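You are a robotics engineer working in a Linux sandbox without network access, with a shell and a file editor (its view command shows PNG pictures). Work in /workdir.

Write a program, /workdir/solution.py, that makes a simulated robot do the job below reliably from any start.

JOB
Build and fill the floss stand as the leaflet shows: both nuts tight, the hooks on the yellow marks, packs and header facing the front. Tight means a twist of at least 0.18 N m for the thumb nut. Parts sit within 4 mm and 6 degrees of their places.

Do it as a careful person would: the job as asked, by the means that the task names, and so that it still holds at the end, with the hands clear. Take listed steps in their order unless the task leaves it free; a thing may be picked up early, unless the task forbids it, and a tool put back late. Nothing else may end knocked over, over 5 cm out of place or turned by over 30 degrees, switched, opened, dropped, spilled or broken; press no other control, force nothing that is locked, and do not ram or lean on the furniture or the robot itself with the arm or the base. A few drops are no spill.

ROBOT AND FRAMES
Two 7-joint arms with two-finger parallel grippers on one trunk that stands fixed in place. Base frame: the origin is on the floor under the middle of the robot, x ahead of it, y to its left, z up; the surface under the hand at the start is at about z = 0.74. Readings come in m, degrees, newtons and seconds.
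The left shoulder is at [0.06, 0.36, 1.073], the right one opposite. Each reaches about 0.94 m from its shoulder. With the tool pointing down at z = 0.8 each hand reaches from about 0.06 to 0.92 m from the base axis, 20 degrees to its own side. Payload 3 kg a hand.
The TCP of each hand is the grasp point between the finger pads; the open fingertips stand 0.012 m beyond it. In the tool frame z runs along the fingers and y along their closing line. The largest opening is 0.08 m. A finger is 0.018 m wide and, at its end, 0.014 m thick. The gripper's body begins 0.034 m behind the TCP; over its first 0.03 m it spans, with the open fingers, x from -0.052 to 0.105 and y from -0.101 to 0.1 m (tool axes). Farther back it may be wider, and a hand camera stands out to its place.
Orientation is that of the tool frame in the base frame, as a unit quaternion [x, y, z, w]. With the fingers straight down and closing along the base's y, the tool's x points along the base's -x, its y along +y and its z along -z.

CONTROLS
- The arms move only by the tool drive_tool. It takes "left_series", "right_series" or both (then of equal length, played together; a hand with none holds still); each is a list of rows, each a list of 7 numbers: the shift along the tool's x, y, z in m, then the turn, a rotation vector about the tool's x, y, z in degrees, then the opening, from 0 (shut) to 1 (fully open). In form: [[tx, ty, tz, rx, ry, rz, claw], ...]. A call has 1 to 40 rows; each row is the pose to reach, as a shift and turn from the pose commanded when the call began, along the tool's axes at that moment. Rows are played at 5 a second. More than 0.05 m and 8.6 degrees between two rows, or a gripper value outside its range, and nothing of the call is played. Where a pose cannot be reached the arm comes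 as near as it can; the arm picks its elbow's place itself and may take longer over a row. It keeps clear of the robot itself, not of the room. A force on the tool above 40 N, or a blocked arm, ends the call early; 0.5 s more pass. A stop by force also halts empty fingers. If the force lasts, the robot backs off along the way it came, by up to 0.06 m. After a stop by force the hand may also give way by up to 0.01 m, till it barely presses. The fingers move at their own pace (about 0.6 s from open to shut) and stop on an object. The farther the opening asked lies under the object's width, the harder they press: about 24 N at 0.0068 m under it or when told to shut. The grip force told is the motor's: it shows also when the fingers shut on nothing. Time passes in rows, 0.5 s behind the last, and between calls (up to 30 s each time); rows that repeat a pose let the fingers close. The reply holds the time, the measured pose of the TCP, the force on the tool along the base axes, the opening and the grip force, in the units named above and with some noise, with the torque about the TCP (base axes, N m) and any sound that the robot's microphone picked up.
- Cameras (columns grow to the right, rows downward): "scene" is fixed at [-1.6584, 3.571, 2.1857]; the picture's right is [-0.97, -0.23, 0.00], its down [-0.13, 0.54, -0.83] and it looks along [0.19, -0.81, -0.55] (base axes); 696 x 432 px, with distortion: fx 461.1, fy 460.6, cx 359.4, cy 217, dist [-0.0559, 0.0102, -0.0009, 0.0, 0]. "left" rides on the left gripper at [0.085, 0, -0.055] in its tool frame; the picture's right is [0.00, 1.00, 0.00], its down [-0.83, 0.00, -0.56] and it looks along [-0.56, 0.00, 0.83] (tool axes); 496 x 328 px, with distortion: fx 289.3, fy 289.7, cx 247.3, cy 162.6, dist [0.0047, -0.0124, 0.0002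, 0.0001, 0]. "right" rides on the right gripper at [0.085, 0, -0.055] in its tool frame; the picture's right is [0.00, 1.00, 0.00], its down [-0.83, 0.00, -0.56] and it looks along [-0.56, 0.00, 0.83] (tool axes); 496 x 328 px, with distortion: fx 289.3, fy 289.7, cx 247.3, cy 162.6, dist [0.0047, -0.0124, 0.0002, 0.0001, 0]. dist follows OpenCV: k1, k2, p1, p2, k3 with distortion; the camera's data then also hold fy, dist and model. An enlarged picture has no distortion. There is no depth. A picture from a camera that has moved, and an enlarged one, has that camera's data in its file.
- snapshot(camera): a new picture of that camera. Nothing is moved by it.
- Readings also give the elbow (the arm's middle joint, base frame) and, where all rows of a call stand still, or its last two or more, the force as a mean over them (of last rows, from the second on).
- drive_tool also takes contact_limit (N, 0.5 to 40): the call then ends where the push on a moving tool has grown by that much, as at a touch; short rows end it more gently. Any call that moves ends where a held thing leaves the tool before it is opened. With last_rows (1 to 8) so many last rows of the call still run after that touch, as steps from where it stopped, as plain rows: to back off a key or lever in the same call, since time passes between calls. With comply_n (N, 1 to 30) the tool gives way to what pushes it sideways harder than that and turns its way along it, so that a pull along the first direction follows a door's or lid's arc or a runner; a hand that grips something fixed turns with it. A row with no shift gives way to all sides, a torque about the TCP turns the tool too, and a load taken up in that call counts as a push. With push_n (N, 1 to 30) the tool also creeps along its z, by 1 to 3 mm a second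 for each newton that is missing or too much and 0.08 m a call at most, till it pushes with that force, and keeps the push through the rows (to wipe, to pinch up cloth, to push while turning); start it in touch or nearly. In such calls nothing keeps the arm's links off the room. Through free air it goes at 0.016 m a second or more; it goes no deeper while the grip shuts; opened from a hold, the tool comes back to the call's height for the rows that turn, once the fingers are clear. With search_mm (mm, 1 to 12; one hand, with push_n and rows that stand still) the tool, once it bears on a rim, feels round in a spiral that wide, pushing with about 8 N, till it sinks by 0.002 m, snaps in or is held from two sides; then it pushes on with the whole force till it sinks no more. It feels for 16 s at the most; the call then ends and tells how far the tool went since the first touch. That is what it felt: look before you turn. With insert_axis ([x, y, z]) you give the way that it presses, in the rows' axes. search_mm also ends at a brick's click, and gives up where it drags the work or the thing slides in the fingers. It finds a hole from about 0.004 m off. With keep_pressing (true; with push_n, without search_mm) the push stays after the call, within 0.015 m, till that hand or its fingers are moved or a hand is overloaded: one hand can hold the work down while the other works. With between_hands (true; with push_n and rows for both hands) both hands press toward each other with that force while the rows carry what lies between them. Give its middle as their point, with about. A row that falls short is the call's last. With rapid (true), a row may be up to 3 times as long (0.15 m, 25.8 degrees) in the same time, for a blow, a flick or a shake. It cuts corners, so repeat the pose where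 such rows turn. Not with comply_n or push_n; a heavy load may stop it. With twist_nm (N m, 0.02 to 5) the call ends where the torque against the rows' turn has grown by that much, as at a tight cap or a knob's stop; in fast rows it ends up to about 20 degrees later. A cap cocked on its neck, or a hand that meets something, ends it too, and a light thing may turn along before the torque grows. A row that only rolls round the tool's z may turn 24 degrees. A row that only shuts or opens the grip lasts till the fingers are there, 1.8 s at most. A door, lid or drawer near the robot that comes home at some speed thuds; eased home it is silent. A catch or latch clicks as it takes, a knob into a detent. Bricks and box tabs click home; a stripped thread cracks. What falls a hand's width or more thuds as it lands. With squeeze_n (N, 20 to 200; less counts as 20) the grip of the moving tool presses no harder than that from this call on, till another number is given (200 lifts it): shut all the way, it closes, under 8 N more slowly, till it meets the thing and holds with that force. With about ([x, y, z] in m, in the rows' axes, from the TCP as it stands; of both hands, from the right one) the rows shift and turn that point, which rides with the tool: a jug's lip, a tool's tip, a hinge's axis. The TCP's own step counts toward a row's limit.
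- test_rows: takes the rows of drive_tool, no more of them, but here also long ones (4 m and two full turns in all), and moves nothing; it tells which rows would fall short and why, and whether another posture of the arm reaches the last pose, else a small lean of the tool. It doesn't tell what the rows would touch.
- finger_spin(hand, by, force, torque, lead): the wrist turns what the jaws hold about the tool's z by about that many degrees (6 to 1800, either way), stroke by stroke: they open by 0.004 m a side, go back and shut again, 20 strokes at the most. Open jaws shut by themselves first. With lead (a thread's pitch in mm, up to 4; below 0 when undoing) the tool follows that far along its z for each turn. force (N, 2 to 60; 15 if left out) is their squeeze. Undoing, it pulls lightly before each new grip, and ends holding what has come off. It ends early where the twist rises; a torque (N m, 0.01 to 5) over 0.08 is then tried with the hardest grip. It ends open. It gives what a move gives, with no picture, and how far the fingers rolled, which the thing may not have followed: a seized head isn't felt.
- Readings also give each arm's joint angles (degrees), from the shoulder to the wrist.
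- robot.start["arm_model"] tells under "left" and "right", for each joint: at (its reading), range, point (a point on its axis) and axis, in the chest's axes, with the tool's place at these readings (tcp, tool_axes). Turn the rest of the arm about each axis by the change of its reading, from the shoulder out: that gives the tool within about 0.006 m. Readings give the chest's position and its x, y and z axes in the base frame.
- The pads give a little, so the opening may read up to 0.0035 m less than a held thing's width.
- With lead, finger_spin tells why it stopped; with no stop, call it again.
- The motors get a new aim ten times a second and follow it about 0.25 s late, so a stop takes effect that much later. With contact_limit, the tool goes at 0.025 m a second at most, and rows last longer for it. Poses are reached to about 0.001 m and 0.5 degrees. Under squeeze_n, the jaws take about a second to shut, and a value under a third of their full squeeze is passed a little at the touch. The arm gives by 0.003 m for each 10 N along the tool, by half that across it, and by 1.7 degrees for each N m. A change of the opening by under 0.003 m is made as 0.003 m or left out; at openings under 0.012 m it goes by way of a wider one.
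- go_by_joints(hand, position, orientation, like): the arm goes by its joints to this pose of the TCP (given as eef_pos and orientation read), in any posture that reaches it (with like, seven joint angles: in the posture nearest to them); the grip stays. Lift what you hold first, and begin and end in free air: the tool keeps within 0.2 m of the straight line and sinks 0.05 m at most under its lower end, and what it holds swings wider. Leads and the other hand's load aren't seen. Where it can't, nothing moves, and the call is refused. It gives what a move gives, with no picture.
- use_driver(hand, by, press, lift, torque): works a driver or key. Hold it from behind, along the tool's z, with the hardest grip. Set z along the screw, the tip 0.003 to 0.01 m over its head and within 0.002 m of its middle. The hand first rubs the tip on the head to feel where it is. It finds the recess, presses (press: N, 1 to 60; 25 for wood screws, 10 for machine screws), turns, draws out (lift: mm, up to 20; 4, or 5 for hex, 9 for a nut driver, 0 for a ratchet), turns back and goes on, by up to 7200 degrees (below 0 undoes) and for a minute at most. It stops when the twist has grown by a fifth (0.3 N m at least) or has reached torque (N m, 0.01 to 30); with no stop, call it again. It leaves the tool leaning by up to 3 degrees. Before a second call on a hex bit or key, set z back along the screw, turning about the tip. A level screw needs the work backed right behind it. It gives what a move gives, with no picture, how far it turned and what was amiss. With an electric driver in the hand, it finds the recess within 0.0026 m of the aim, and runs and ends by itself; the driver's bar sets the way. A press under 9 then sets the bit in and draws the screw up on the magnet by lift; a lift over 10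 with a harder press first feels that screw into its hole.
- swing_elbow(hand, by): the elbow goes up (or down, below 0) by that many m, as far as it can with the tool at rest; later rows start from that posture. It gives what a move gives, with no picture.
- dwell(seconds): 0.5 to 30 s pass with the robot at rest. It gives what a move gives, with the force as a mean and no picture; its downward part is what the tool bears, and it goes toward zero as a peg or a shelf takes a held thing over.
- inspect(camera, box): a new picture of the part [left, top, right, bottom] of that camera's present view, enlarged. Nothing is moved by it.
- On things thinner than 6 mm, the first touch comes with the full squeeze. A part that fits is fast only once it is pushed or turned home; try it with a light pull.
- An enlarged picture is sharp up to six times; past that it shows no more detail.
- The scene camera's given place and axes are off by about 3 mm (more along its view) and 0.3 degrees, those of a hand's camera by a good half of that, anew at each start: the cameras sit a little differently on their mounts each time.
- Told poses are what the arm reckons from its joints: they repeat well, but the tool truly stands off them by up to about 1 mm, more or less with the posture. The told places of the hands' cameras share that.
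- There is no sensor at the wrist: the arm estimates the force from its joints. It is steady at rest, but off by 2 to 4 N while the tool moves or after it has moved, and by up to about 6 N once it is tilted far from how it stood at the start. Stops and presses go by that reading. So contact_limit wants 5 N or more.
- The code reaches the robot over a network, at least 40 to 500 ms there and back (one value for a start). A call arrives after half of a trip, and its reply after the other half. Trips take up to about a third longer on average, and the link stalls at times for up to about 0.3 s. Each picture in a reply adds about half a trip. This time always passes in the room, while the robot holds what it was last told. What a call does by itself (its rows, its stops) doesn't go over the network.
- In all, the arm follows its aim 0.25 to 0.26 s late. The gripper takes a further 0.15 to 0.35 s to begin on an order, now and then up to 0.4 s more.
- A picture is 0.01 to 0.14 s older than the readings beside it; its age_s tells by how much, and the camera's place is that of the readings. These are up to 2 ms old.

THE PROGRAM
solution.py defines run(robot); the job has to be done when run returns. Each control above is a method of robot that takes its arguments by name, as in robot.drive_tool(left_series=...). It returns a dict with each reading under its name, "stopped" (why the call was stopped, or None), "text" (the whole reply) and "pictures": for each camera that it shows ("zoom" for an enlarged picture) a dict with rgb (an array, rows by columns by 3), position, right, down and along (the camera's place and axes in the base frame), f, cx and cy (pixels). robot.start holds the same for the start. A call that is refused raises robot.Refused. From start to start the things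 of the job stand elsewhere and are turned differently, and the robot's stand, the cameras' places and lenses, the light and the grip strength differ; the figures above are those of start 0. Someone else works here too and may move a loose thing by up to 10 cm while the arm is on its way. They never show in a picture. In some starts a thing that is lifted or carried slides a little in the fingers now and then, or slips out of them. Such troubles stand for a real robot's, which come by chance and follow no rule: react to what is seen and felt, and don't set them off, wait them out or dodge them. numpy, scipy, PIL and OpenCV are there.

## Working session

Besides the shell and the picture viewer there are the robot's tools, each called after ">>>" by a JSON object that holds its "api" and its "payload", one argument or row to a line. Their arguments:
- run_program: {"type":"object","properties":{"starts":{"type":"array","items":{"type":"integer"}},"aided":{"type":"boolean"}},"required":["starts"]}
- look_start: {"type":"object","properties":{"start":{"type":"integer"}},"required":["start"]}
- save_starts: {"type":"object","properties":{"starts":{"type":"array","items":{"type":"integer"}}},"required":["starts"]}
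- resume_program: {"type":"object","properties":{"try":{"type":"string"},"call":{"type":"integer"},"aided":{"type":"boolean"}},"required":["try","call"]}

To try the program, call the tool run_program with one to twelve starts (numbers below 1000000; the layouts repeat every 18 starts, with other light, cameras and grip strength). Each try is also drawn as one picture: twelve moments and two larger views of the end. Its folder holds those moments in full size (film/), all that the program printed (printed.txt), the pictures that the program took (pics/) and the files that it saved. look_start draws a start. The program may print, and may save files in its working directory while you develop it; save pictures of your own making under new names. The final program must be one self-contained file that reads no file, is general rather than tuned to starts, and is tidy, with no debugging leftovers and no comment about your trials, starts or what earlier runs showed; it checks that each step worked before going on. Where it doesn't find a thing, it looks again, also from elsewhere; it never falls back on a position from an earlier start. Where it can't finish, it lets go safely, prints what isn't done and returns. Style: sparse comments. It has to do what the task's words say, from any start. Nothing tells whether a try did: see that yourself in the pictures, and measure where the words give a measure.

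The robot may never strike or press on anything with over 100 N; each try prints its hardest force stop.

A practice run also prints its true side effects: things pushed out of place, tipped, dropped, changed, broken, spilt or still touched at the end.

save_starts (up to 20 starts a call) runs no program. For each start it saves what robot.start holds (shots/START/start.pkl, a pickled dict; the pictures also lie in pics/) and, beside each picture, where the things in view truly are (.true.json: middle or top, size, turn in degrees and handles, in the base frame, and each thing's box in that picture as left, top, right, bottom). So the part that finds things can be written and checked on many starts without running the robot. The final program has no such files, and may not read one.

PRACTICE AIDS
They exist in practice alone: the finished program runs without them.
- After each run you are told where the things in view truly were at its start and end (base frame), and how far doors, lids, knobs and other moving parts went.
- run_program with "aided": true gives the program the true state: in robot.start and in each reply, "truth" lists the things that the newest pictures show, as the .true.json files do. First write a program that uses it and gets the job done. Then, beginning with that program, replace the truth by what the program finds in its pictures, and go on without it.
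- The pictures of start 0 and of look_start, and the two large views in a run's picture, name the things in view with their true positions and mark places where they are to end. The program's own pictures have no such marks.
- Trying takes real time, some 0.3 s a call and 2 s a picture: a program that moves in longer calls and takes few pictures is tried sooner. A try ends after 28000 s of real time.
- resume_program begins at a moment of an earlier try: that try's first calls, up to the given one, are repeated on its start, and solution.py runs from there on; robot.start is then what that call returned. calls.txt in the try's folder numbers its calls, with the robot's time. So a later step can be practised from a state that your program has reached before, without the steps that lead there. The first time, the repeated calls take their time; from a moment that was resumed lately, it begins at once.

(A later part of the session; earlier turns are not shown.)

```bash
cd /workdir && ls && wc -l vis.py parts.py arm.py job.py dev.py mock.py mock_patch.py old/* && cat vis.py
```

```text
arm.py
body.py
build.sh
bundle.py
dev.py
dims.py
fing.py
job.py
kin.py
lib0.py
m2.py
mock.py
mock_patch.py
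mockall.sh
mont.py
old
parts.py
pics
runs
shots
solution.py
start0
t_find.py
t_ik.py
trial.py
v
vis.py
   382 vis.py
   156 parts.py
   283 arm.py
   264 job.py
    68 dev.py
    74 mock.py
    29 mock_patch.py
   268 old/arm.py
    68 old/dev.py
   264 old/job.py
    74 old/mock.py
    29 old/mock_patch.py
   102 old/parts.py
   338 old/vis.py
  2399 total
from collections import namedtuple
from contextlib import suppress
from functools import cached_property, lru_cache
from itertools import product

import cv2
import numpy as np
from numpy.linalg import inv
from scipy.spatial.transform import Rotation

MM = 0.001
BINS = 12
COLOURS = ("dark", "pale", "green", "yellow", "pink", "blue")


def unit(v):
    v = np.asarray(v, float)
    return v / np.maximum(np.linalg.norm(v, axis=-1, keepdims=True), 1e-12)


def pose(p=(0, 0, 0), R=None):
    T = np.eye(4)
    T[:3, 3] = p
    if R is not None:
        T[:3, :3] = R
    return T


def turn(axis, degrees):
    return pose(R=Rotation.from_euler(axis, degrees, degrees=True).as_matrix())


def shift(x=0.0, y=0.0, z=0.0):
    return pose(np.array([x, y, z]) * MM)


def twist(d):
    return pose(d[:3], Rotation.from_rotvec(d[3:]).as_matrix())


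def untwist(T):
    return np.r_[T[:3, 3], Rotation.from_matrix(T[:3, :3]).as_rotvec()]


def apply(T, P):
    return np.asarray(P) @ T[:3, :3].T + T[:3, 3]


def aim(yaw=0.0, pitch=0.0):
    """The tool's turn: fingers down, tipped toward the heading yaw by pitch."""
    return turn("ZY", [yaw, 180 - pitch])


def heading(T):
    return np.degrees(np.arctan2(T[1, 0], T[0, 0]))


def raised(T, mm):
    return shift(z=mm) @ T


def apart(A, B):
    """The distance (mm) and the angle (degrees) between two poses."""
    d = untwist(inv(A) @ B)
    return np.array([np.linalg.norm(d[:3]) / MM, np.degrees(np.linalg.norm(d[3:]))])


def cross(a, b):
    return np.array([a[1] * b[2] - a[2] * b[1], a[2] * b[0] - a[0] * b[2], a[0] * b[1] - a[1] * b[0]])


def angle(a, b, axis):
    return np.degrees(np.arctan2(cross(a, b) @ axis, a @ b))


def wrapped(degrees, middle=0.0):
    return (degrees - middle + 180) % 360 + middle - 180


class Shape:
    """Edges, solids and coloured spots of a rigid part, given in mm."""

    def __init__(self):
        self.edges, self.solids, self.spots = [], [], []

    def line(self, a, b, radius=0.0):
        self.edges.append(np.r_[a, b, radius] * MM)
        return self

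    def loop(self, points):
        for a, b in zip(points, np.roll(points, 1, axis=0)):
            self.line(a, b)
        return self

    def rect(self, x, y, z):
        spans = [np.broadcast_to(s, 2) for s in (x, y, z)]
        first = next(i for i in range(3) if spans[i][0] != spans[i][1])
        return self.loop([[spans[i][a if i == first else b] for i in range(3)]
                          for a, b in ((0, 0), (1, 0), (1, 1), (0, 1))])

    def rod(self, a, b, radius):
        return self.line(a, b, radius).line(a, b, -radius)

    def solid(self, x, y, z):
        limits = np.r_[x[1], y[1], z[1], -x[0], -y[0], -z[0]] * MM
        self.solids.append(np.c_[np.vstack([np.eye(3), -np.eye(3)]), limits])
        return self

    def box(self, x, y, z, foot=True):
        self.solid(x, y, z).rect(x, y, z[1])
        if foot:
            self.rect(x, y, z[0])
        for a in x:
            for b in y:
                self.line((a, b, z[0]), (a, b, z[1]))
        return self

    def drum(self, radius, z, sides=24):
        ring = np.array([[np.cos(a), np.sin(a), 0] for a in np.arange(sides) * 2 * np.pi / sides])
        walls = np.c_[unit(ring + np.roll(ring, 1, axis=0)), np.full(sides, radius * np.cos(np.pi / sides) * MM)]
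        self.solids.append(np.vstack([walls, [0, 0, 1, z[1] * MM], [0, 0, -1, -z[0] * MM]]))
        for height in z:
            self.loop(ring * radius + [0, 0, height])
        return self.rod((0, 0, z[0]), (0, 0, z[1]), radius)

    def paint(self, colour, xs, ys, zs):
        self.spots += [(colour, np.array([x, y, z]) * MM)
                       for x in np.ravel(xs) for y in np.ravel(ys) for z in np.ravel(zs)]
        return self

    def add(self, other, T=np.eye(4)):
        self.edges += [np.r_[apply(T, e[:3]), apply(T, e[3:6]), e[6]] for e in other.edges]
        for s in other.solids:
            normals = s[:, :3] @ T[:3, :3].T
            self.solids.append(np.c_[normals, s[:, 3] + normals @ T[:3, 3]])
        self.spots += [(colour, apply(T, p)) for colour, p in other.spots]
        return self

    @cached_property
    def dots(self):
        return np.vstack([np.linspace(e[:3], e[3:6], int(np.linalg.norm(e[:3] - e[3:6]) / 0.012) + 2) for e in self.edges])

    @cached_property
    def ball(self):
        middle = (self.dots.min(0) + self.dots.max(0)) / 2
        return middle, np.linalg.norm(self.dots - middle, axis=1).max()

    def distance(self, Ts, P):
        """For each of the poses, about how far the nearest of the points lies from the solids."""
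        P = P @ Ts[:, :3, :3].transpose(0, 2, 1) + Ts[:, None, :3, 3]
        P = P.astype(np.float32).transpose(0, 2, 1)
        return np.min([(s[:, :3] @ P - s[:, 3:]).max(1).min(1) for s in map(np.float32, self.solids)], axis=0)

    def hides(self, T, P, eye):
        P, eye = apply(inv(T), P), apply(inv(T), eye)
        hidden = np.zeros(len(P), bool)
        for s in self.solids:
            outside = (eye @ s[:, :3].T >= s[:, 3]).any(-1)
            room = s[:, 3] - 0.12 * MM - P @ s[:, :3].T
            rate = (eye - P) @ s[:, :3].T
            t = room / np.where(np.abs(rate) < 1e-12, 1e-12, rate)
            enter = np.where(rate < -1e-12, t, 0).max(1).clip(0)
            hidden |= outside & (enter < np.where(rate >= -1e-12, t, 1).min(1).clip(None, 1))
        return hidden


def clearance(shape, Ts, obstacles, most=0.05):
    """For each of its poses, about how far the shape is from the obstacles, up to most."""
    Ts = np.asarray(Ts)
    gaps = np.full(len(Ts), most)
    middle, radius = shape.ball
    for other, T in obstacles:
        between = inv(T) @ Ts
        near = other.distance(between, middle[None]) < radius + most
        if near.any():
            found = np.minimum(other.distance(between[near], shape.dots), shape.distance(inv(between[near]), other.dots))
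            gaps[near] = np.minimum(gaps[near], found)
    return gaps


class View:
    """A picture with its camera's pose (axes: right, down, along)."""

    def __init__(self, picture, T, blockers=()):
        self.T = T
        self.f, self.centre = picture["f"], np.array([picture["cx"], picture["cy"]])
        self.rgb = picture["rgb"]
        self.size = np.array(self.rgb.shape[1::-1])
        self.image = cv2.GaussianBlur(self.rgb.astype(np.float32), (0, 0), 0.8)
        self.blockers = list(blockers)
        self.maps = {}

    def project(self, P):
        q = (P - self.T[:3, 3]) @ self.T[:3, :3]
        return q[..., :2] / np.maximum(q[..., 2:], 1e-3) * self.f + self.centre

    def sees(self, P, things, margin=3):
        uv = self.project(P)
        seen = ((uv > margin) & (uv < self.size - 1 - margin)).all(-1)
        for shape, T in [*things, *self.blockers]:
            seen[seen] = ~shape.hides(T, P[seen], self.T[:3, 3])
        return seen

    def outline(self, shape, T, others=(), gap=5.0, margin=3):
        """Visible points on the edges, their normals in the picture and their edges' numbers."""
        E = np.array(shape.edges)
        A, B = apply(T, E[:, :3]), apply(T, E[:, 3:6])
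        length = np.linalg.norm(self.project(A) - self.project(B), axis=1)
        counts = np.clip(np.round(length / gap), length > 1.5, 150).astype(int)
        edge = np.repeat(np.arange(len(E)), counts)
        t = (np.arange(len(edge)) - np.repeat(np.cumsum(counts) - counts, counts) + 0.5) / counts[edge]
        along = unit(B - A)[edge]
        P = A[edge] + t[:, None] * (B - A)[edge]
        P += E[edge, 6:] * unit(np.cross(along, P - self.T[:3, 3]))
        seen = self.sees(P, [(shape, T), *others], margin)
        P, along, edge = P[seen], along[seen], edge[seen]
        d = unit(self.project(P + along * 1e-4) - self.project(P))
        return P, np.c_[-d[:, 1], d[:, 0]], edge

    def edge_maps(self, slack):
        """For each direction, how surely an edge lies within slack pixels."""
        if 0 not in self.maps:
            image = cv2.GaussianBlur(self.image, (0, 0), 0.8)
            level = image.mean(2, keepdims=True) + 40
            gx, gy = (cv2.Sobel(image, cv2.CV_32F, *d) / 8 / level for d in ((1, 0), (0, 1)))
            xx, xy, yy = (cv2.GaussianBlur(m.mean(2), (0, 0), 0.7) for m in (gx * gx, gx * gy, gy * gy))
            strength = np.sqrt(np.hypot(xx - yy, 2 * xy))
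            floor = 3 * np.median(strength) + 0.003
            angle = 0.5 * np.arctan2(2 * xy, xx - yy)
            sure = strength ** 2 / (strength ** 2 + floor ** 2) * (0.6 + 0.4 * strength / (strength + 4 * floor))
            self.maps[0] = np.array([sure * np.cos(angle - k * np.pi / BINS) ** 12 for k in range(BINS)], np.float32)
        slack = int(round(slack))
        if slack not in self.maps:
            disc = cv2.getStructuringElement(cv2.MORPH_ELLIPSE, (2 * slack + 1,) * 2)
            self.maps[slack] = np.array([cv2.GaussianBlur(cv2.dilate(cv2.blur(m, (3, 3)), disc), (0, 0), 0.5 * slack)
                                         for m in self.maps[0]])
        return self.maps[slack]

    def colour_maps(self):
        """How well each pixel fits each of COLOURS, after balancing on the grey table."""
        if "colour" not in self.maps:
            pixels = self.image[::4, ::4].reshape(-1, 3)
            grey = np.ptp(pixels, axis=1) < 0.35 * pixels.max(1)
            r, g, b = np.moveaxis(self.image / np.median(pixels[grey], axis=0) + 0.03, 2, 0)
            top = np.maximum(np.maximum(r, g), b)
            tint = 1 - np.minimum(np.minimum(r, g), b) / top
            margins = dict(dark=np.minimum(0.62 - top, 0.4 - tint), pale=np.minimum(top - 0.66, 0.3 - tint),
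                           green=1 - np.maximum(r, b) / g - 0.14, yellow=np.minimum(1 - b / g - 0.3, r / g - 0.9),
                           pink=np.minimum(1 - g / r - 0.2, b / g - 0.9), blue=1 - r / b - 0.3)
            self.maps["colour"] = np.array([np.clip(0.5 + margins[c] / 0.16, 0, 1) for c in COLOURS], np.float32)
        return self.maps["colour"]

    def lookup(self, maps, layers, P):
        uv = np.rint(self.project(P)).astype(int)
        inside = ((uv >= 0) & (uv < self.size)).all(-1)
        uv[~inside] = 0
        return maps[layers, uv[..., 1], uv[..., 0]] * inside

    def match(self, P, normal, edge, reach):
        """Offsets (pixels) from the points to the picture's edges along their normals, and their weights."""
        steps = np.arange(-reach - 2, reach + 2.01, 0.5)
        line = self.project(P)[:, None] + steps[:, None] * normal[:, None]
        side = np.c_[normal[:, 1], -normal[:, 0]][:, None]
        profile = sum(cv2.remap(self.image, (line + k * side).astype(np.float32), None, cv2.INTER_LINEAR,
                                borderMode=cv2.BORDER_REPLICATE) for k in (-1.5, 0, 1.5)) / 3
        slope = profile[:, 2:] - profile[:, :-2]
        index = np.arange(len(P))
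        near = [np.clip(index + k, 0, len(P) - 1) for k in (-1, 1)]
        slope = (slope + sum(slope[np.where(edge[n] == edge, n, index)] for n in near)) / 3
        g = np.sqrt((slope ** 2).mean(2))
        steps = steps[2:-2]
        left, mid, right = g[:, :-2], g[:, 1:-1], g[:, 2:]
        floor = 0.008 * (profile.mean((1, 2))[:, None] + 40)
        merit = (mid >= left) * (mid > right) * np.sqrt(np.maximum(mid / floor - 0.5, 0)) * np.exp(-(steps / reach) ** 2)
        k = merit.argmax(1)
        a, b, c = left[index, k], mid[index, k], right[index, k]
        offset = steps[k] + 0.25 * (a - c) / np.minimum(a - 2 * b + c, -1e-6)
        weight = (merit[index, k] > 0) * b ** 2 / (b ** 2 + (1.5 * floor[:, 0]) ** 2)
        return np.clip(offset, -reach - 2, reach + 2), weight


def direction_bins(normal):
    return np.rint(np.arctan2(normal[:, 1], normal[:, 0]) / np.pi * BINS).astype(int) % BINS


def thinned(count, most):
    return np.unique(np.linspace(0, count - 1, min(count, most)).astype(int))


def jacobian(view, P, normal, frame):
    """Pixels that each point moves along its normal for a small twist of the frame."""
    axes = frame[:3, :3].T
    moves = np.concatenate([np.broadcast_to(axes[:, None], (3, *P.shape)),
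                            np.cross(axes[:, None], P - frame[:3, 3])])
    return ((view.project(P + 1e-5 * moves) - view.project(P)) * normal).sum(2).T / 1e-5


def explore(shape, T, views, sigma, frame, others):
    """The twist of the frame that best lays the outline on the pictures' edges, by random search."""
    sets = []
    for view in views:
        P, normal, _ = view.outline(shape, T, others)
        if len(P) >= 5:
            keep = thinned(len(P), 160)
            P, normal = P[keep], normal[keep]
            spread = np.linalg.norm(jacobian(view, P, normal, frame) * sigma, axis=1).mean()
            sets.append((view, apply(inv(frame), P), direction_bins(normal), spread))
    if not sets:
        return np.zeros(6)
    random = np.random.default_rng(0)
    best, scale = np.zeros((1, 6)), 1.3
    while True:
        tries = np.vstack([best, best[random.integers(len(best), size=1500)] + random.normal(size=(1500, 6)) * scale])
        d = tries * sigma
        R = frame[:3, :3] @ Rotation.from_rotvec(d[:, 3:]).as_matrix()
        origin = apply(frame, d[:, :3])
        score = -0.004 * (tries ** 2).sum(1)
        for view, local, bins, spread in sets:
            P = local @ R.transpose(0, 2, 1) + origin[:, None]
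            maps = view.edge_maps(np.clip(0.2 * spread * scale, 1, 8))
            score += view.lookup(maps, bins, P).sum(1) / sum(len(s[1]) for s in sets)
        best = tries[np.argsort(-score)[:40]]
        if scale * max(s[3] for s in sets) < 2:
            return best[0] * sigma
        scale *= 0.5


def fit(shape, T, views, sigma, frame=None, others=(), wide=True):
    """Pose near T that the pictures show, and the least share of edges found in a picture.

    sigma is the doubt in T: mm along and degrees about the axes of frame (the part's own if None)."""
    frame = T if frame is None else frame
    sigma = np.maximum(sigma, 1e-4) * np.r_[[MM] * 3, [np.pi / 180] * 3]
    d = explore(shape, T, views, sigma, frame, others) if wide else np.zeros(6)
    rest = inv(frame) @ T
    shares = []
    for reach in (4, 3, 2, 2):
        here = frame @ twist(d)
        rows, shares = [], []
        for view in views:
            P, normal, edge = view.outline(shape, here @ rest, others, gap=3.0)
            if len(P) >= 8:
                offset, weight = view.match(P, normal, edge, reach)
                J = jacobian(view, P, normal, pose(here[:3, 3], frame[:3, :3]))
                rows.append(np.c_[J, offset, weight])
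                shares.append(np.mean((np.abs(offset) < 1.3) * np.minimum(1.25 * weight, 1)))
        if not rows:
            return T, 0.0
        rows = np.vstack(rows)
        J, offset, weight = rows[:, :6], rows[:, 6], rows[:, 7]
        step = np.zeros(6)
        for _ in range(6):
            w = weight / (1 + ((J @ step - offset) / (0.35 * reach)) ** 2) ** 2 / 1.5 ** 2
            step = np.linalg.solve(J.T @ (J * w[:, None]) + np.diag(sigma ** -2), J.T @ (w * offset) - d / sigma ** 2)
        d = d + step
    return frame @ twist(d) @ rest, min(shares)


def search(shape, view, height, xs, ys, yaws, count=1):
    """Best upright poses of a shape within ranges of x and y, with their scores."""
    grid = np.array(np.meshgrid(np.arange(*xs, 4 * MM), np.arange(*ys, 4 * MM), [0.0])).reshape(3, -1).T
    middle = grid.mean(0)
    layers = np.array([COLOURS.index(colour) for colour, _ in shape.spots])
    spots = np.array([p for _, p in shape.spots])
    colours, edges = view.colour_maps(), view.edge_maps(2)
    found = []
    for yaw in yaws:
        T = pose(middle + [0, 0, height]) @ turn("z", yaw)
        hits = view.lookup(colours, layers, apply(T, spots) + (grid - middle)[:, None])
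        tint = np.exp(np.mean([np.log(hits[:, layers == k].mean(1) + 0.02) for k in set(layers)], axis=0))
        for k in np.argsort(-tint)[:count * 40]:
            found.append((tint[k], pose(grid[k] - middle) @ T))
    scored = []
    for tint, T in sorted(found, key=lambda f: -f[0])[:300]:
        P, normal, _ = view.outline(shape, T, gap=4.0)
        if len(P) > 5:
            scored.append((tint * view.lookup(edges, direction_bins(normal), P).mean() ** 0.5, T))
    best = []
    for score, T in sorted(scored, key=lambda s: -s[0]):
        if len(best) < count and all(np.linalg.norm(T[:3, 3] - B[:3, 3]) > 25 * MM for _, B in best):
            best.append((score, T))
    return best
```

```bash
cd /workdir && cat parts.py && cat arm.py
```

```text
# The parts, in mm. In place on the stand, x runs to the back, y to the left and z up.

def both(half, middle=0.0):
    return (middle - half, middle + half)


def base_shape():
    s = Shape().box((-105, 25), both(150), (0, 7.8)).rect((-99, -73.5), both(100.2), 7.8)
    for y in both(125):
        s.box(both(12), both(12, y), (7.8, 48)).rect(both(7.8), both(7.8, y), 48)
    s.paint("green", (-96, -76), np.linspace(-95, 95, 7), 8)
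    return s.paint("pale", (-65, -30), np.linspace(-130, 130, 5), 8).paint("pale", -86, (-110, 110), 8)


def post_shape(foot=0):
    s = Shape().box(both(7.5), both(7.5), (foot, 140))
    return s.rod((0, 0, 140), (0, 0, 169.5), 2.93).solid(both(2), both(2), (140, 171))


def bar_shape():
    s = Shape().box(both(8), both(140), (0, 20))
    for y in both(125):
        s.rect(both(3.6), both(3.6, y), 20)
    for y in (-75, 0, 75):
        s.rect(both(8), y - 12, (0, 20)).rect(both(8), y + 12, (0, 20)).paint("yellow", (-4, 4), (y - 7, y + 7), 20)
    for y in both(37.5):
        s.box((-4.8, -2.9), both(6, y), (20, 38), False).box((2.9, 4.8), both(6, y), (20, 38), False)
    return s.paint("green", (-4, 4), (-135, -112, -95, -55, -20, 20, 55, 95, 112, 135), 20)


def nut_shape():
    s = Shape().drum(13.8, (5, 16)).drum(7.5, (0, 5))
    s.loop([[3.4 * np.cos(a), 3.4 * np.sin(a), 16] for a in np.arange(8) * np.pi / 4])
    return s.paint("dark", (-7, 0, 7), (-7, 0, 7), 14).paint("pale", (-28, 0, 28), (-24, 24), 10).paint("pale", (-28, 28), 0, 10)


def hook_shape():
    s = Shape().box((-10.5, -7.5), both(12), (2, 25), False).box((-10.5, 10.5), both(12), (0, 2), False)
    for sign in (-1, 1):
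        s.solid(sorted((8.5 * sign, 10.5 * sign)), both(12), (-20, 0.5)).rect(10.5 * sign, both(12), (-20, 2))
        for y in both(12):
            s.line((8.5 * sign, y, 0), (8.5 * sign, y, -16))
    s.rod((-14, 0, WIRE_Z), WIRE_BEND, 2).rod(WIRE_BEND, WIRE_TIP, 2)
    return s.line(WIRE_TIP - [0.5, 1.5, 0], WIRE_TIP - [0.5, -1.5, 0])


def pack_shape(colour):
    s = Shape().solid(both(0.4), both(28), (0, 112)).solid((-14.5, 0), both(22), (19, 70))
    for x in both(0.4):
        s.rect(x, both(28), (0, 112)).rect(x, both(8), (96, 104))
    return s.paint(colour, 0, (-22, -14, 14, 22), (96, 102, 108)).paint(colour, -13, (-12, 12), (32, 58))


def header_shape():
    s = Shape().box(both(1.25), both(90), (0, 80))
    return s.paint("green", -1, np.linspace(-85, 85, 7), (36, 75))


def holder_shape(x, y, height):
    s = Shape().box(x, both(y), (0, height))
    s.paint("dark", x[0], np.linspace(5 - y, y - 5, 7), height / 2).paint("dark", x[0] + 5, (5 - y, y - 5), height)
    return s.paint("pale", x[0] - 10, np.linspace(-y, y, 5), 0).paint("pale", x[0] + 15, both(y + 14), 0)


def pad_shape(width):
    """The edges of the finger pads that the hand's own camera sees well."""
    s = Shape()
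    for sign in (-1, 1):
        y = sign * (width / 2 + np.array([0, 1, 7, 8, 8.37, 9.33]))
        s.line((8.97, y[5], -3.8), (8.97, y[5], 9)).line((-7.5, y[4], -5.48), (8, y[4], -5.48))
        s.line((-8.53, y[1], -5.48), (-8.53, y[2], -5.48)).line((8.97, y[1], -5.48), (8.97, y[2], -5.48))
        s.line((5.89, y[1], 12), (5.89, y[3], 12)).line((-8.53, y[0], -4.3), (-8.53, y[0], 0.5))
    return s


@lru_cache
def hand_shape(width):
    s = Shape().box(both(21), both(101), (-60, -34)).box(both(29), both(101), (-105, -60)).box((-52, -20), both(18), (-90, -50))
    s.box((68, 108), both(16), (-90, -48)).box((20, 80), both(8), (-105, -68)).box(both(55), both(55), (-270, -105))
    for sign in (-1, 1):
        y = sign * (width / 2 + np.array([0, 5, 14, 26]))
        s.box(both(9), sorted(y[[0, 2]]), (-8, 12)).box(both(12), sorted(y[[1, 3]]), (-34, -8))
    return s


Grasp = namedtuple("Grasp", "T thickness flaw lean", defaults=(0, np.eye(4)))


class Kind:
    """A sort of part: the best grasps, all places to pinch it, the turns that leave it the same and how it may lie."""

    def __init__(self, name, shape, usual, pinches, rests, symmetry=1, lift=30):
        self.name, self.shape, self.pinches, self.rests, self.lift = name, shape, pinches, rests, lift
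        self.twins = [turn("z", 360 * k / symmetry) for k in range(symmetry)]
        self.usual = [grasp._replace(T=twin @ grasp.T) for grasp in usual for twin in self.twins]

    @cached_property
    def grasps(self):
        grasps = list(self.usual)
        for point, axis, thickness, flaw in self.pinches:
            frame = shift(*point) @ dict(x=turn("z", 90), y=np.eye(4), z=turn("x", 90))[axis]
            for back in (0, 4, 8):
                poses = np.array([frame @ turn("YZ", [a, b]) @ shift(z=-back) for a in range(0, 360, 12) for b in (0, 180)])
                shut, wide = (clearance(hand_shape(thickness + more), poses, [(self.shape, np.eye(4))]) for more in (1, PLAY))
                grasps += [Grasp(twin @ T, thickness, 1 + flaw + back / 4)
                           for T in poses[(shut > 0.1 * MM) & (wide > 2.5 * MM)] for twin in self.twins]
        return grasps


TABLE_Z = 0.74
PLAY = 16  # how much wider than a part the fingers open
WIRE_Z, DROOP = -12.0, 2.2
WIRE_BEND, WIRE_TIP = np.array([-74.5, 0, WIRE_Z]), np.array([-86.7, 0, -7.5])
BASE, POST, BAR, NUT, HOOK, HEADER = base_shape(), post_shape(), bar_shape(), nut_shape(), hook_shape(), header_shape()
POST_BLOCK = holder_shape(both(30), 60, 36).paint("dark", (-20, 20), (-52, 0, 52), 36)
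HOOK_HOLDER = holder_shape((-42, 18), 95, 12).box(both(7.5), both(90), (12, 40)).paint("dark", 0, (-84, -31, 31, 84), 38)
PACK_HOLDER = holder_shape(both(30), 117.5, 20)
HEADER_HOLDER = holder_shape(both(25), 102.5, 20)
POST_SLOTS = [shift(0, y, 6) for y in (-33, 33)]
HOOK_SLOTS = [shift(0, y, 40.6) @ turn("y", -4) for y in (-62, 0, 62)]
PACK_SLOTS = [shift(-4.3, y, 4) @ turn("y", -1) for y in (-80, 0, 80)]
HEADER_SLOT = shift(0, 0, 4)
TABLE = Shape().solid((450, 1300), both(900), (0, 734)).line((1300, 0, 0), (1300, 0, 1))
FOREARM = Shape().box((-35, 260), both(110), (-58, 70)).box((-58, -35), both(100), both(35)).box((260, 440), both(70), (-60, 110))

POST_KIND = Kind("post", POST,
                 [Grasp(shift(z=127) @ aim(0, pitch), 15, flaw) for pitch, flaw in ((40, 0), (30, .3), (48, .5))],
                 [((0, 0, z), "y", 15, flaw) for z, flaw in ((125, 0), (100, 0), (60, 0), (25, 1))],
                 [turn("y", 90), np.eye(4)], symmetry=4, lift=45)
BAR_KIND = Kind("bar", BAR,
                [Grasp(shift(z=18) @ aim(90, pitch), 16, flaw) for pitch, flaw in ((8, 0), (0, .3), (18, .5))],
                [((0, y, 10), axis, thickness, y / 60) for y in (0, 70) for axis, thickness in (("x", 16), ("z", 20))],
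                [np.eye(4), turn("y", 90)], symmetry=2, lift=45)
NUT_KIND = Kind("nut", NUT,
                [Grasp(shift(z=17.5) @ aim(), 27)]
                + [Grasp(shift(z=17.5) @ turn("ZY", [swing, -tilt]) @ aim(yaw) @ shift(z=-tilt / 7), 27, tilt / 20)
                   for tilt in (12, 20, *range(26, 44, 2)) for swing in (0, 10, 20) for yaw in (0, 180)],
                [((0, 0, 10.5), "y", 27.3, 0)], [np.eye(4), turn("y", 90), turn("y", 180)], symmetry=12)
HOOK_KIND = Kind("hook", HOOK,
                 [Grasp(shift(-9, 0, 19) @ aim(yaw, pitch), 3, abs(pitch - 18) / 20) for pitch in (18, 22, 14, 6) for yaw in (-90, 90)],
                 [((-9, 0, 16), "x", 3, 0), ((0, 0, -7), "x", 21, 0), ((0, 0, -6), "y", 24, 1),
                  *(((x, 0, WIRE_Z), axis, 4, 1) for x in (-32, -58) for axis in "yz")],
                 [turn("YX", [0, 90]), turn("YX", [0, -90]), turn("y", -5), turn("y", 90), turn("y", 203)], lift=35)
PACK_COLOURS = ("green", "blue", "pink")  # from left to right, as on the leaflet
PACK_KINDS = [Kind(f"{colour} pack", pack_shape(colour),
                   [Grasp(shift(0, -19 * side, 113) @ aim(90 * side, pitch), 1, abs(pitch - 15) / 20) for pitch in (15, 8, 25) for side in (1, -1)],
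                   [*(((0, y, z), "x", 1, 0.5) for y in both(21) for z in (104, 84, 8)),
                    ((-8, 0, 44.5), "y", 44, 0), ((-8, 0, 44.5), "z", 51, 0.5), ((0, 0, 45), "y", 56, 3)],
                   [turn("y", 90), turn("y", -90)]) for colour in PACK_COLOURS]
HEADER_KIND = Kind("header", HEADER,
                   [Grasp(shift(0, y, 76) @ aim(yaw, pitch), 2.5, lean / 4 + abs(y) / 100 + abs(pitch - 15) / 30, turn("y", -lean))
                    for lean in (0, 3, 5, 7, 9, 11, 13) for y in (0, -25, -50, 25) for pitch in (15, 8, 25) for yaw in (90, -90)],
                   [((0, y, z), "x", 2.5, 0) for y, z in ((0, 72), (0, 8), *product((-82, 82), (8, 40, 72)))],
                   [turn("y", 90), turn("y", -90)])


UP = np.array([0.0, 0.0, 1.0])
MOUNT = shift(85, 0, -55) @ turn("y", -np.degrees(np.arctan2(85, 125))) @ turn("z", 90)
FULL_OPENING = 80
UPPER_ARM, LOWER_ARM, REACH = 0.3266, 0.3928, 0.7175


class Trouble(Exception):
    pass


class Thing:
    """Something in the room. It moves with its parent: a holder, the stand or a hand."""

    def __init__(self, name, shape, T, parent=None):
        self.name, self.shape, self.parent = name, shape, parent
        self.T = T

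    @property
    def T(self):
        return self.parent.T @ self.local if self.parent else self.local

    @T.setter
    def T(self, T):
        self.local = inv(self.parent.T) @ T if self.parent else T

    def attach(self, parent, T):
        self.parent = parent
        self.T = T

    def at(self, x=0.0, y=0.0, z=0.0):
        return (self.T @ shift(x, y, z))[:3, 3]

    def middle(self):
        return apply(self.T, self.shape.ball[0])

    def dots(self, point, radius):
        dots = apply(self.T, self.shape.dots)
        return dots[np.linalg.norm(dots - point, axis=1) < radius]


def camera_pose(picture):
    axes = np.array([picture[k] for k in ("right", "down", "along")]).T
    return pose(picture["position"], Rotation.from_matrix(axes).as_matrix())


class Hand:
    def __init__(self, robot, side, things):
        self.robot, self.side, self.things = robot, side, things
        self.sign = 1 if side == "left" else -1
        self.shoulder = np.array([0.06, 0.36 * self.sign, 1.073])
        self.other = self.thickness = None
        self.read(robot.start)
        self.opening = self.width
        self.mount = MOUNT
        self.offset = pose((self.T @ MOUNT)[:3, 3] - robot.start["pictures"][side]["position"])

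    @property
    def held(self):
        return next((thing for thing in self.things if thing.parent is self), None)

    def read(self, reply):
        self.T = pose(reply[self.side + "_eef_pos"], Rotation.from_quat(reply[self.side + "_orientation"]).as_matrix())
        self.aimed = self.T
        self.width = reply[self.side + "_width"] / MM
        self.joints = np.array(reply[self.side + "_joint angles"])
        return reply["stopped"] or ""

    def bearing(self, point):
        return np.degrees(np.arctan2(point[1] - self.shoulder[1], point[0] - self.shoulder[0]))

    def posture(self, T):
        """With the elbow up: the joint angles, the wrist's distance from the shoulder and the forearm's pose."""
        z = T[:3, 2]
        hub = T[:3, 3] - 0.207 * z - self.shoulder
        out = unit(hub - hub @ z * z)
        for _ in range(5):
            wrist = hub - 0.088 * out
            length = np.linalg.norm(wrist)
            slope = np.arccos(wrist[2] / length)
            upper, lower = (np.arccos(max(-1, min(1, (a * a + length ** 2 - b * b) / (2 * a * length))))
                            for a, b in ((UPPER_ARM, LOWER_ARM), (LOWER_ARM, UPPER_ARM)))
            ahead = unit(wrist * [1, 1, 0])
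            link, axis = (ahead * np.sin(a) + UP * np.cos(a) for a in (slope + lower, slope + lower + 0.211))
            across = axis - axis @ z * z
            out = unit(out + unit(across) * np.copysign(min(1, 4 * np.linalg.norm(across)), across @ out))
        hinge = cross(out, z)
        joints = np.r_[np.degrees([-self.sign * np.arctan2(ahead[1], ahead[0]), slope - upper - 0.255, 0, upper + lower + 0.466]),
                       angle(cross(UP, ahead), hinge, -self.sign * axis), angle(axis, z, hinge),
                       wrapped(angle(out, -T[:3, 0], -self.sign * z), -45)]
        up = unit(cross(-link, hinge))
        up *= np.copysign(1, up[2])
        return joints, length, pose(self.shoulder + wrist, np.c_[-link, cross(link, up), up])

    def strain(self, T):
        """Below 1 where the pose is in reach, and the lower the easier for the arm."""
        joints, length, _ = self.posture(T)
        return max(*np.abs(joints[3:] - [0, 0, 72, -45]) / [165, 150, 97, 150], 1 + 8 * (length - REACH + 0.003))

    def body(self, T=None, width=None):
        T = self.T if T is None else T
        return [(hand_shape(round(width or self.width)), T), (FOREARM, self.posture(T)[2])]

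    def room(self, poses, width, *skipped):
        """For each pose, how far the arm and its load are from everything else."""
        shape = hand_shape(round(width))
        if self.held and self.held not in skipped:
            shape = Shape().add(shape).add(self.held.shape, self.held.local)
        around = [(t.shape, t.T) for t in self.things if t not in (self.held, *skipped)] + [(TABLE, np.eye(4))]
        if self.other not in skipped:
            around += self.other.body()
        return np.minimum(clearance(shape, poses, around), clearance(FOREARM, [self.posture(T)[2] for T in poses], around))

    def leeway(self, poses, width, *skipped):
        """Like room, but -1 where a pose is out of reach or meets the table."""
        poses = np.reshape(poses, (-1, 4, 4))
        good = (poses[:, 2, :3] @ hand_shape(round(width)).dots.T).min(1) + poses[:, 2, 3] > TABLE_Z + 1.2 * MM
        good[good] = [self.strain(T) < 1 for T in poses[good]]
        gaps = np.full(len(poses), -1.0)
        if good.any():
            gaps[good] = self.room(poses[good], width, *skipped)
        return gaps

    def glide(self, goals, step, unwind=False):
        """Poses on straight lines through the goals; with unwind, turning the way that the last joint can."""
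        stations = []
        for T in (self.aimed, *goals):
            R = Rotation.from_matrix((T @ inv(aim()))[:3, :3])
            yaw = np.degrees(2 * np.arctan2(*R.as_quat()[2:]))
            joints = self.posture(T)[0]
            yaw = wrapped(yaw, self.sign * (joints[6] - joints[0]) if unwind or not stations else stations[-1][5])
            tilt = (Rotation.from_euler("z", -yaw, degrees=True) * R).as_rotvec(degrees=True)
            stations.append(np.r_[T[:3, 3], tilt[:2], yaw])
        poses = []
        for a, b in zip(stations, stations[1:]):
            count = int(np.ceil(max(np.linalg.norm((b - a)[:3]) / step, np.linalg.norm((b - a)[3:]) / 7) - 1e-6))
            poses += [pose(v[:3]) @ turn("z", v[5]) @ twist(np.radians([0, 0, 0, *v[3:5], 0])) @ aim()
                      for v in np.linspace(a, b, count + 1)[1:]]
        return poses or [self.aimed]

    def play(self, poses, **options):
        """Drives through the poses and tells whether a touch ended the move."""
        for first in range(0, len(poses), 24):
            some = poses[first:first + 24]
            moves = [untwist(inv(self.aimed) @ T) for T in some]
            rows = [np.r_[d[:3], np.degrees(d[3:]), min(self.opening / FULL_OPENING, 1)].tolist() for d in moves]
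            stopped = self.read(self.robot.drive_tool(**{self.side + "_series": rows}, **options))
            part = self.held
            if part and ("left the tool" in stopped or self.width < self.thickness - 3):
                self.lose()
                raise Trouble(f"the {part.name} slipped out of the fingers")
            if "as much as was asked" in stopped:
                return True
            if stopped and "left the tool" not in stopped or (apart(self.T, some[-1]) > (12, 3)).any():
                raise Trouble(f"the {self.side} hand was held up ({stopped or 'it fell short'})")
            # The joints stick a little, so only part of the miss is taken as an error of the aim.
            self.aimed = some[-1] @ twist(0.4 * untwist(inv(some[-1]) @ self.T))
        return False

    def lose(self):
        part = self.held
        part.attach(None, part.T)
        self.things.remove(part)

    def go(self, *goals, step=0.02, **options):
        return self.play(self.glide(goals, step), **options)

    def feel(self, *goals, force=8, step=0.004):
        return self.go(*goals, step=step, contact_limit=force)

    def settle(self, goal):
        for _ in range(3):
            if (apart(self.T, goal) > (0.45, 0.35)).any():
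                self.go(goal, step=0.004)

    def open(self, width):
        if abs(width - self.opening) > 1:
            self.opening = width
            self.play([self.aimed])

    def route(self, goal):
        """Stations on a way to the goal that stays in reach and keeps clear of everything."""
        ends = np.array([self.T, goal])
        end_gaps = self.room(ends, self.width)
        most_strain = max(1.025, self.strain(self.T) + 0.01)
        ways = []
        for back, rise, pull in product((0, 0.07), (0, 0.03, 0.06, 0.1, 0.15, 0.2, 0.26, 0.33), (0, 0.06, 0.15)):
            level = ends[:, 2, 3].min() + rise
            a, b = ends @ pose((0, 0, -back))
            vias = [pose(np.r_[pull * unit(self.shoulder - T[:3, 3])[:2], max(level - T[2, 3], 0)]) @ T for T in (a, b)]
            ways += [[a, *middle, b, goal] for middle in (vias, vias[:1], vias[1:])]
        best, best_gap = None, 0.004
        for way in sorted(ways, key=lambda way: sum(apart(A, B).sum() for A, B in zip([self.T, *way], way))):
            poses = np.array(self.glide(way, 0.015, unwind=True))
            # Near its ends the way cannot be roomier than they are.
            near = (end_gaps - 0.002 + 0.2 * np.linalg.norm(poses[:, None, :3, 3] - ends[:, :3, 3], axis=2)).min(1)
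            gap = 1.0
            for k in range(min(4, len(poses))):
                if gap > best_gap:
                    gaps = self.room(poses[k::4], self.width)
                    gap = gaps[gaps < near[k::4]].min(initial=gap) if max(map(self.strain, poses[k::4])) < most_strain else 0
            if gap > best_gap:
                best, best_gap = way, gap
            if best_gap > 0.022:
                break
        if best is None:
            raise Trouble(f"the {self.side} hand has no free way")
        return best

    def travel(self, goal):
        if (apart(self.T, goal) > (2, 1)).any():
            self.play(self.glide(self.route(goal), 0.025 if self.held else 0.04, unwind=True))

    def straighten(self, most=70):
        """Brings the elbow back up where it has wandered off to the side."""
        like = self.posture(self.T)[0]
        if not self.held and 15 < np.abs(self.joints - like).max() < most:
            with suppress(self.robot.Refused):
                self.read(self.robot.go_by_joints(hand=self.side, position=self.T[:3, 3].tolist(), like=like.tolist(),
                                                  orientation=Rotation.from_matrix(self.T[:3, :3]).as_quat().tolist()))

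    def park(self):
        self.travel(pose((0.68, 0.46 * self.sign, 1.1)) @ aim())
        self.straighten(360)

    def vantage(self, point, yaw, pitch, distance):
        """The tool's pose that has the point in the middle of its camera's picture."""
        return pose(point) @ aim(yaw, pitch) @ pose(R=MOUNT[:3, :3]) @ pose((0, 0, -distance)) @ inv(MOUNT)

    def face(self, point, yaw, pitch, distance):
        """Brings the camera to look at the point, from about there."""
        poses = [self.vantage(point, yaw + a, pitch + b, distance + c)
                 for c, b, a in product((0, 0.05, 0.1, 0.2), (0, -10, 10, 25), (0, -12, 12, -25, 25))]
        gaps = self.leeway(poses, self.width)
        if gaps.max() < 5 * MM:
            raise Trouble(f"the {self.side} hand finds no place to look from")
        self.travel(poses[np.argmax(np.minimum(gaps, 20 * MM))])
        self.straighten()

    def vantages(self, point, subjects, pitches, distance):
        """Two poses that show the most of the subjects (things, each with points on it) from different sides."""
        poses = np.array([self.vantage(point, self.bearing(point) + yaw, pitch, distance + more)
                          for more, pitch, yaw in product((0, 0.05, 0.12), pitches, range(-90, 91, 15))])
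        poses = poses[self.leeway(poses, self.width) > 20 * MM]
        if not len(poses):
            raise Trouble(f"the {self.side} hand finds no place to look from")
        eyes = (poses @ MOUNT)[:, :3, 3]
        worth = np.linalg.norm(eyes - point, axis=1) ** -0.5 * (1 - 0.3 * np.array([*map(self.strain, poses)]) ** 4)
        for subject, dots in subjects:
            dots = dots[thinned(len(dots), 40)]
            P, origins = np.tile(dots, (len(eyes), 1)), np.repeat(eyes, len(dots), axis=0)
            covers = [(t.shape, t.T) for t in self.things if t is not subject] + self.other.body()
            hidden = np.any([shape.hides(T, P, origins) for shape, T in covers], axis=0)
            worth *= 1.02 - hidden.reshape(len(eyes), -1).mean(1)
        rays = unit(eyes - point)
        spread = np.linalg.norm(np.cross(rays[:, None], rays), axis=2).clip(0.05, 0.8)
        pair = np.unravel_index(np.argmax(np.outer(worth, worth) * spread), spread.shape)
        return sorted(poses[list(pair)], key=lambda T: apart(self.T, T).sum())

    def zoom(self, box):
        picture = self.robot.inspect(camera=self.side, box=[int(round(b)) for b in box])["pictures"]["zoom"]
        tool = self.offset @ camera_pose(picture) @ inv(MOUNT)
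        return View(picture, tool @ self.mount, [self.body()[0], self.other.body()[0]])

    def photo(self, point=None, width=None):
        """A picture of a field so many mm wide around the point, or of the whole view."""
        size = np.array([496, 324])
        if point is None:
            return self.zoom([0, 0, *size])
        q = apply(inv(self.T @ self.mount), point)
        half = size / 2 * np.clip(width * MM / q[2] * 289 / size[0], 1 / 6, 1)
        middle = np.clip(q[:2] / q[2] * 289 + size / 2, half, size - half)
        return self.zoom([*(middle - half), *(middle + half)])

    def calibrate(self):
        """Finds how the camera sits on its mount from the open fingers in its picture."""
        views = [self.zoom(box) for box in ((70, 225, 190, 328), (310, 225, 430, 328))]
        for view in views:
            view.T, view.blockers = MOUNT, []
        T, quality = fit(pad_shape(self.width), np.eye(4), views, (1.3, 1.3, 3, 0.15, 0.15, 0.15), frame=MOUNT)
        if quality > 0.5:
            self.mount = inv(T) @ MOUNT
```

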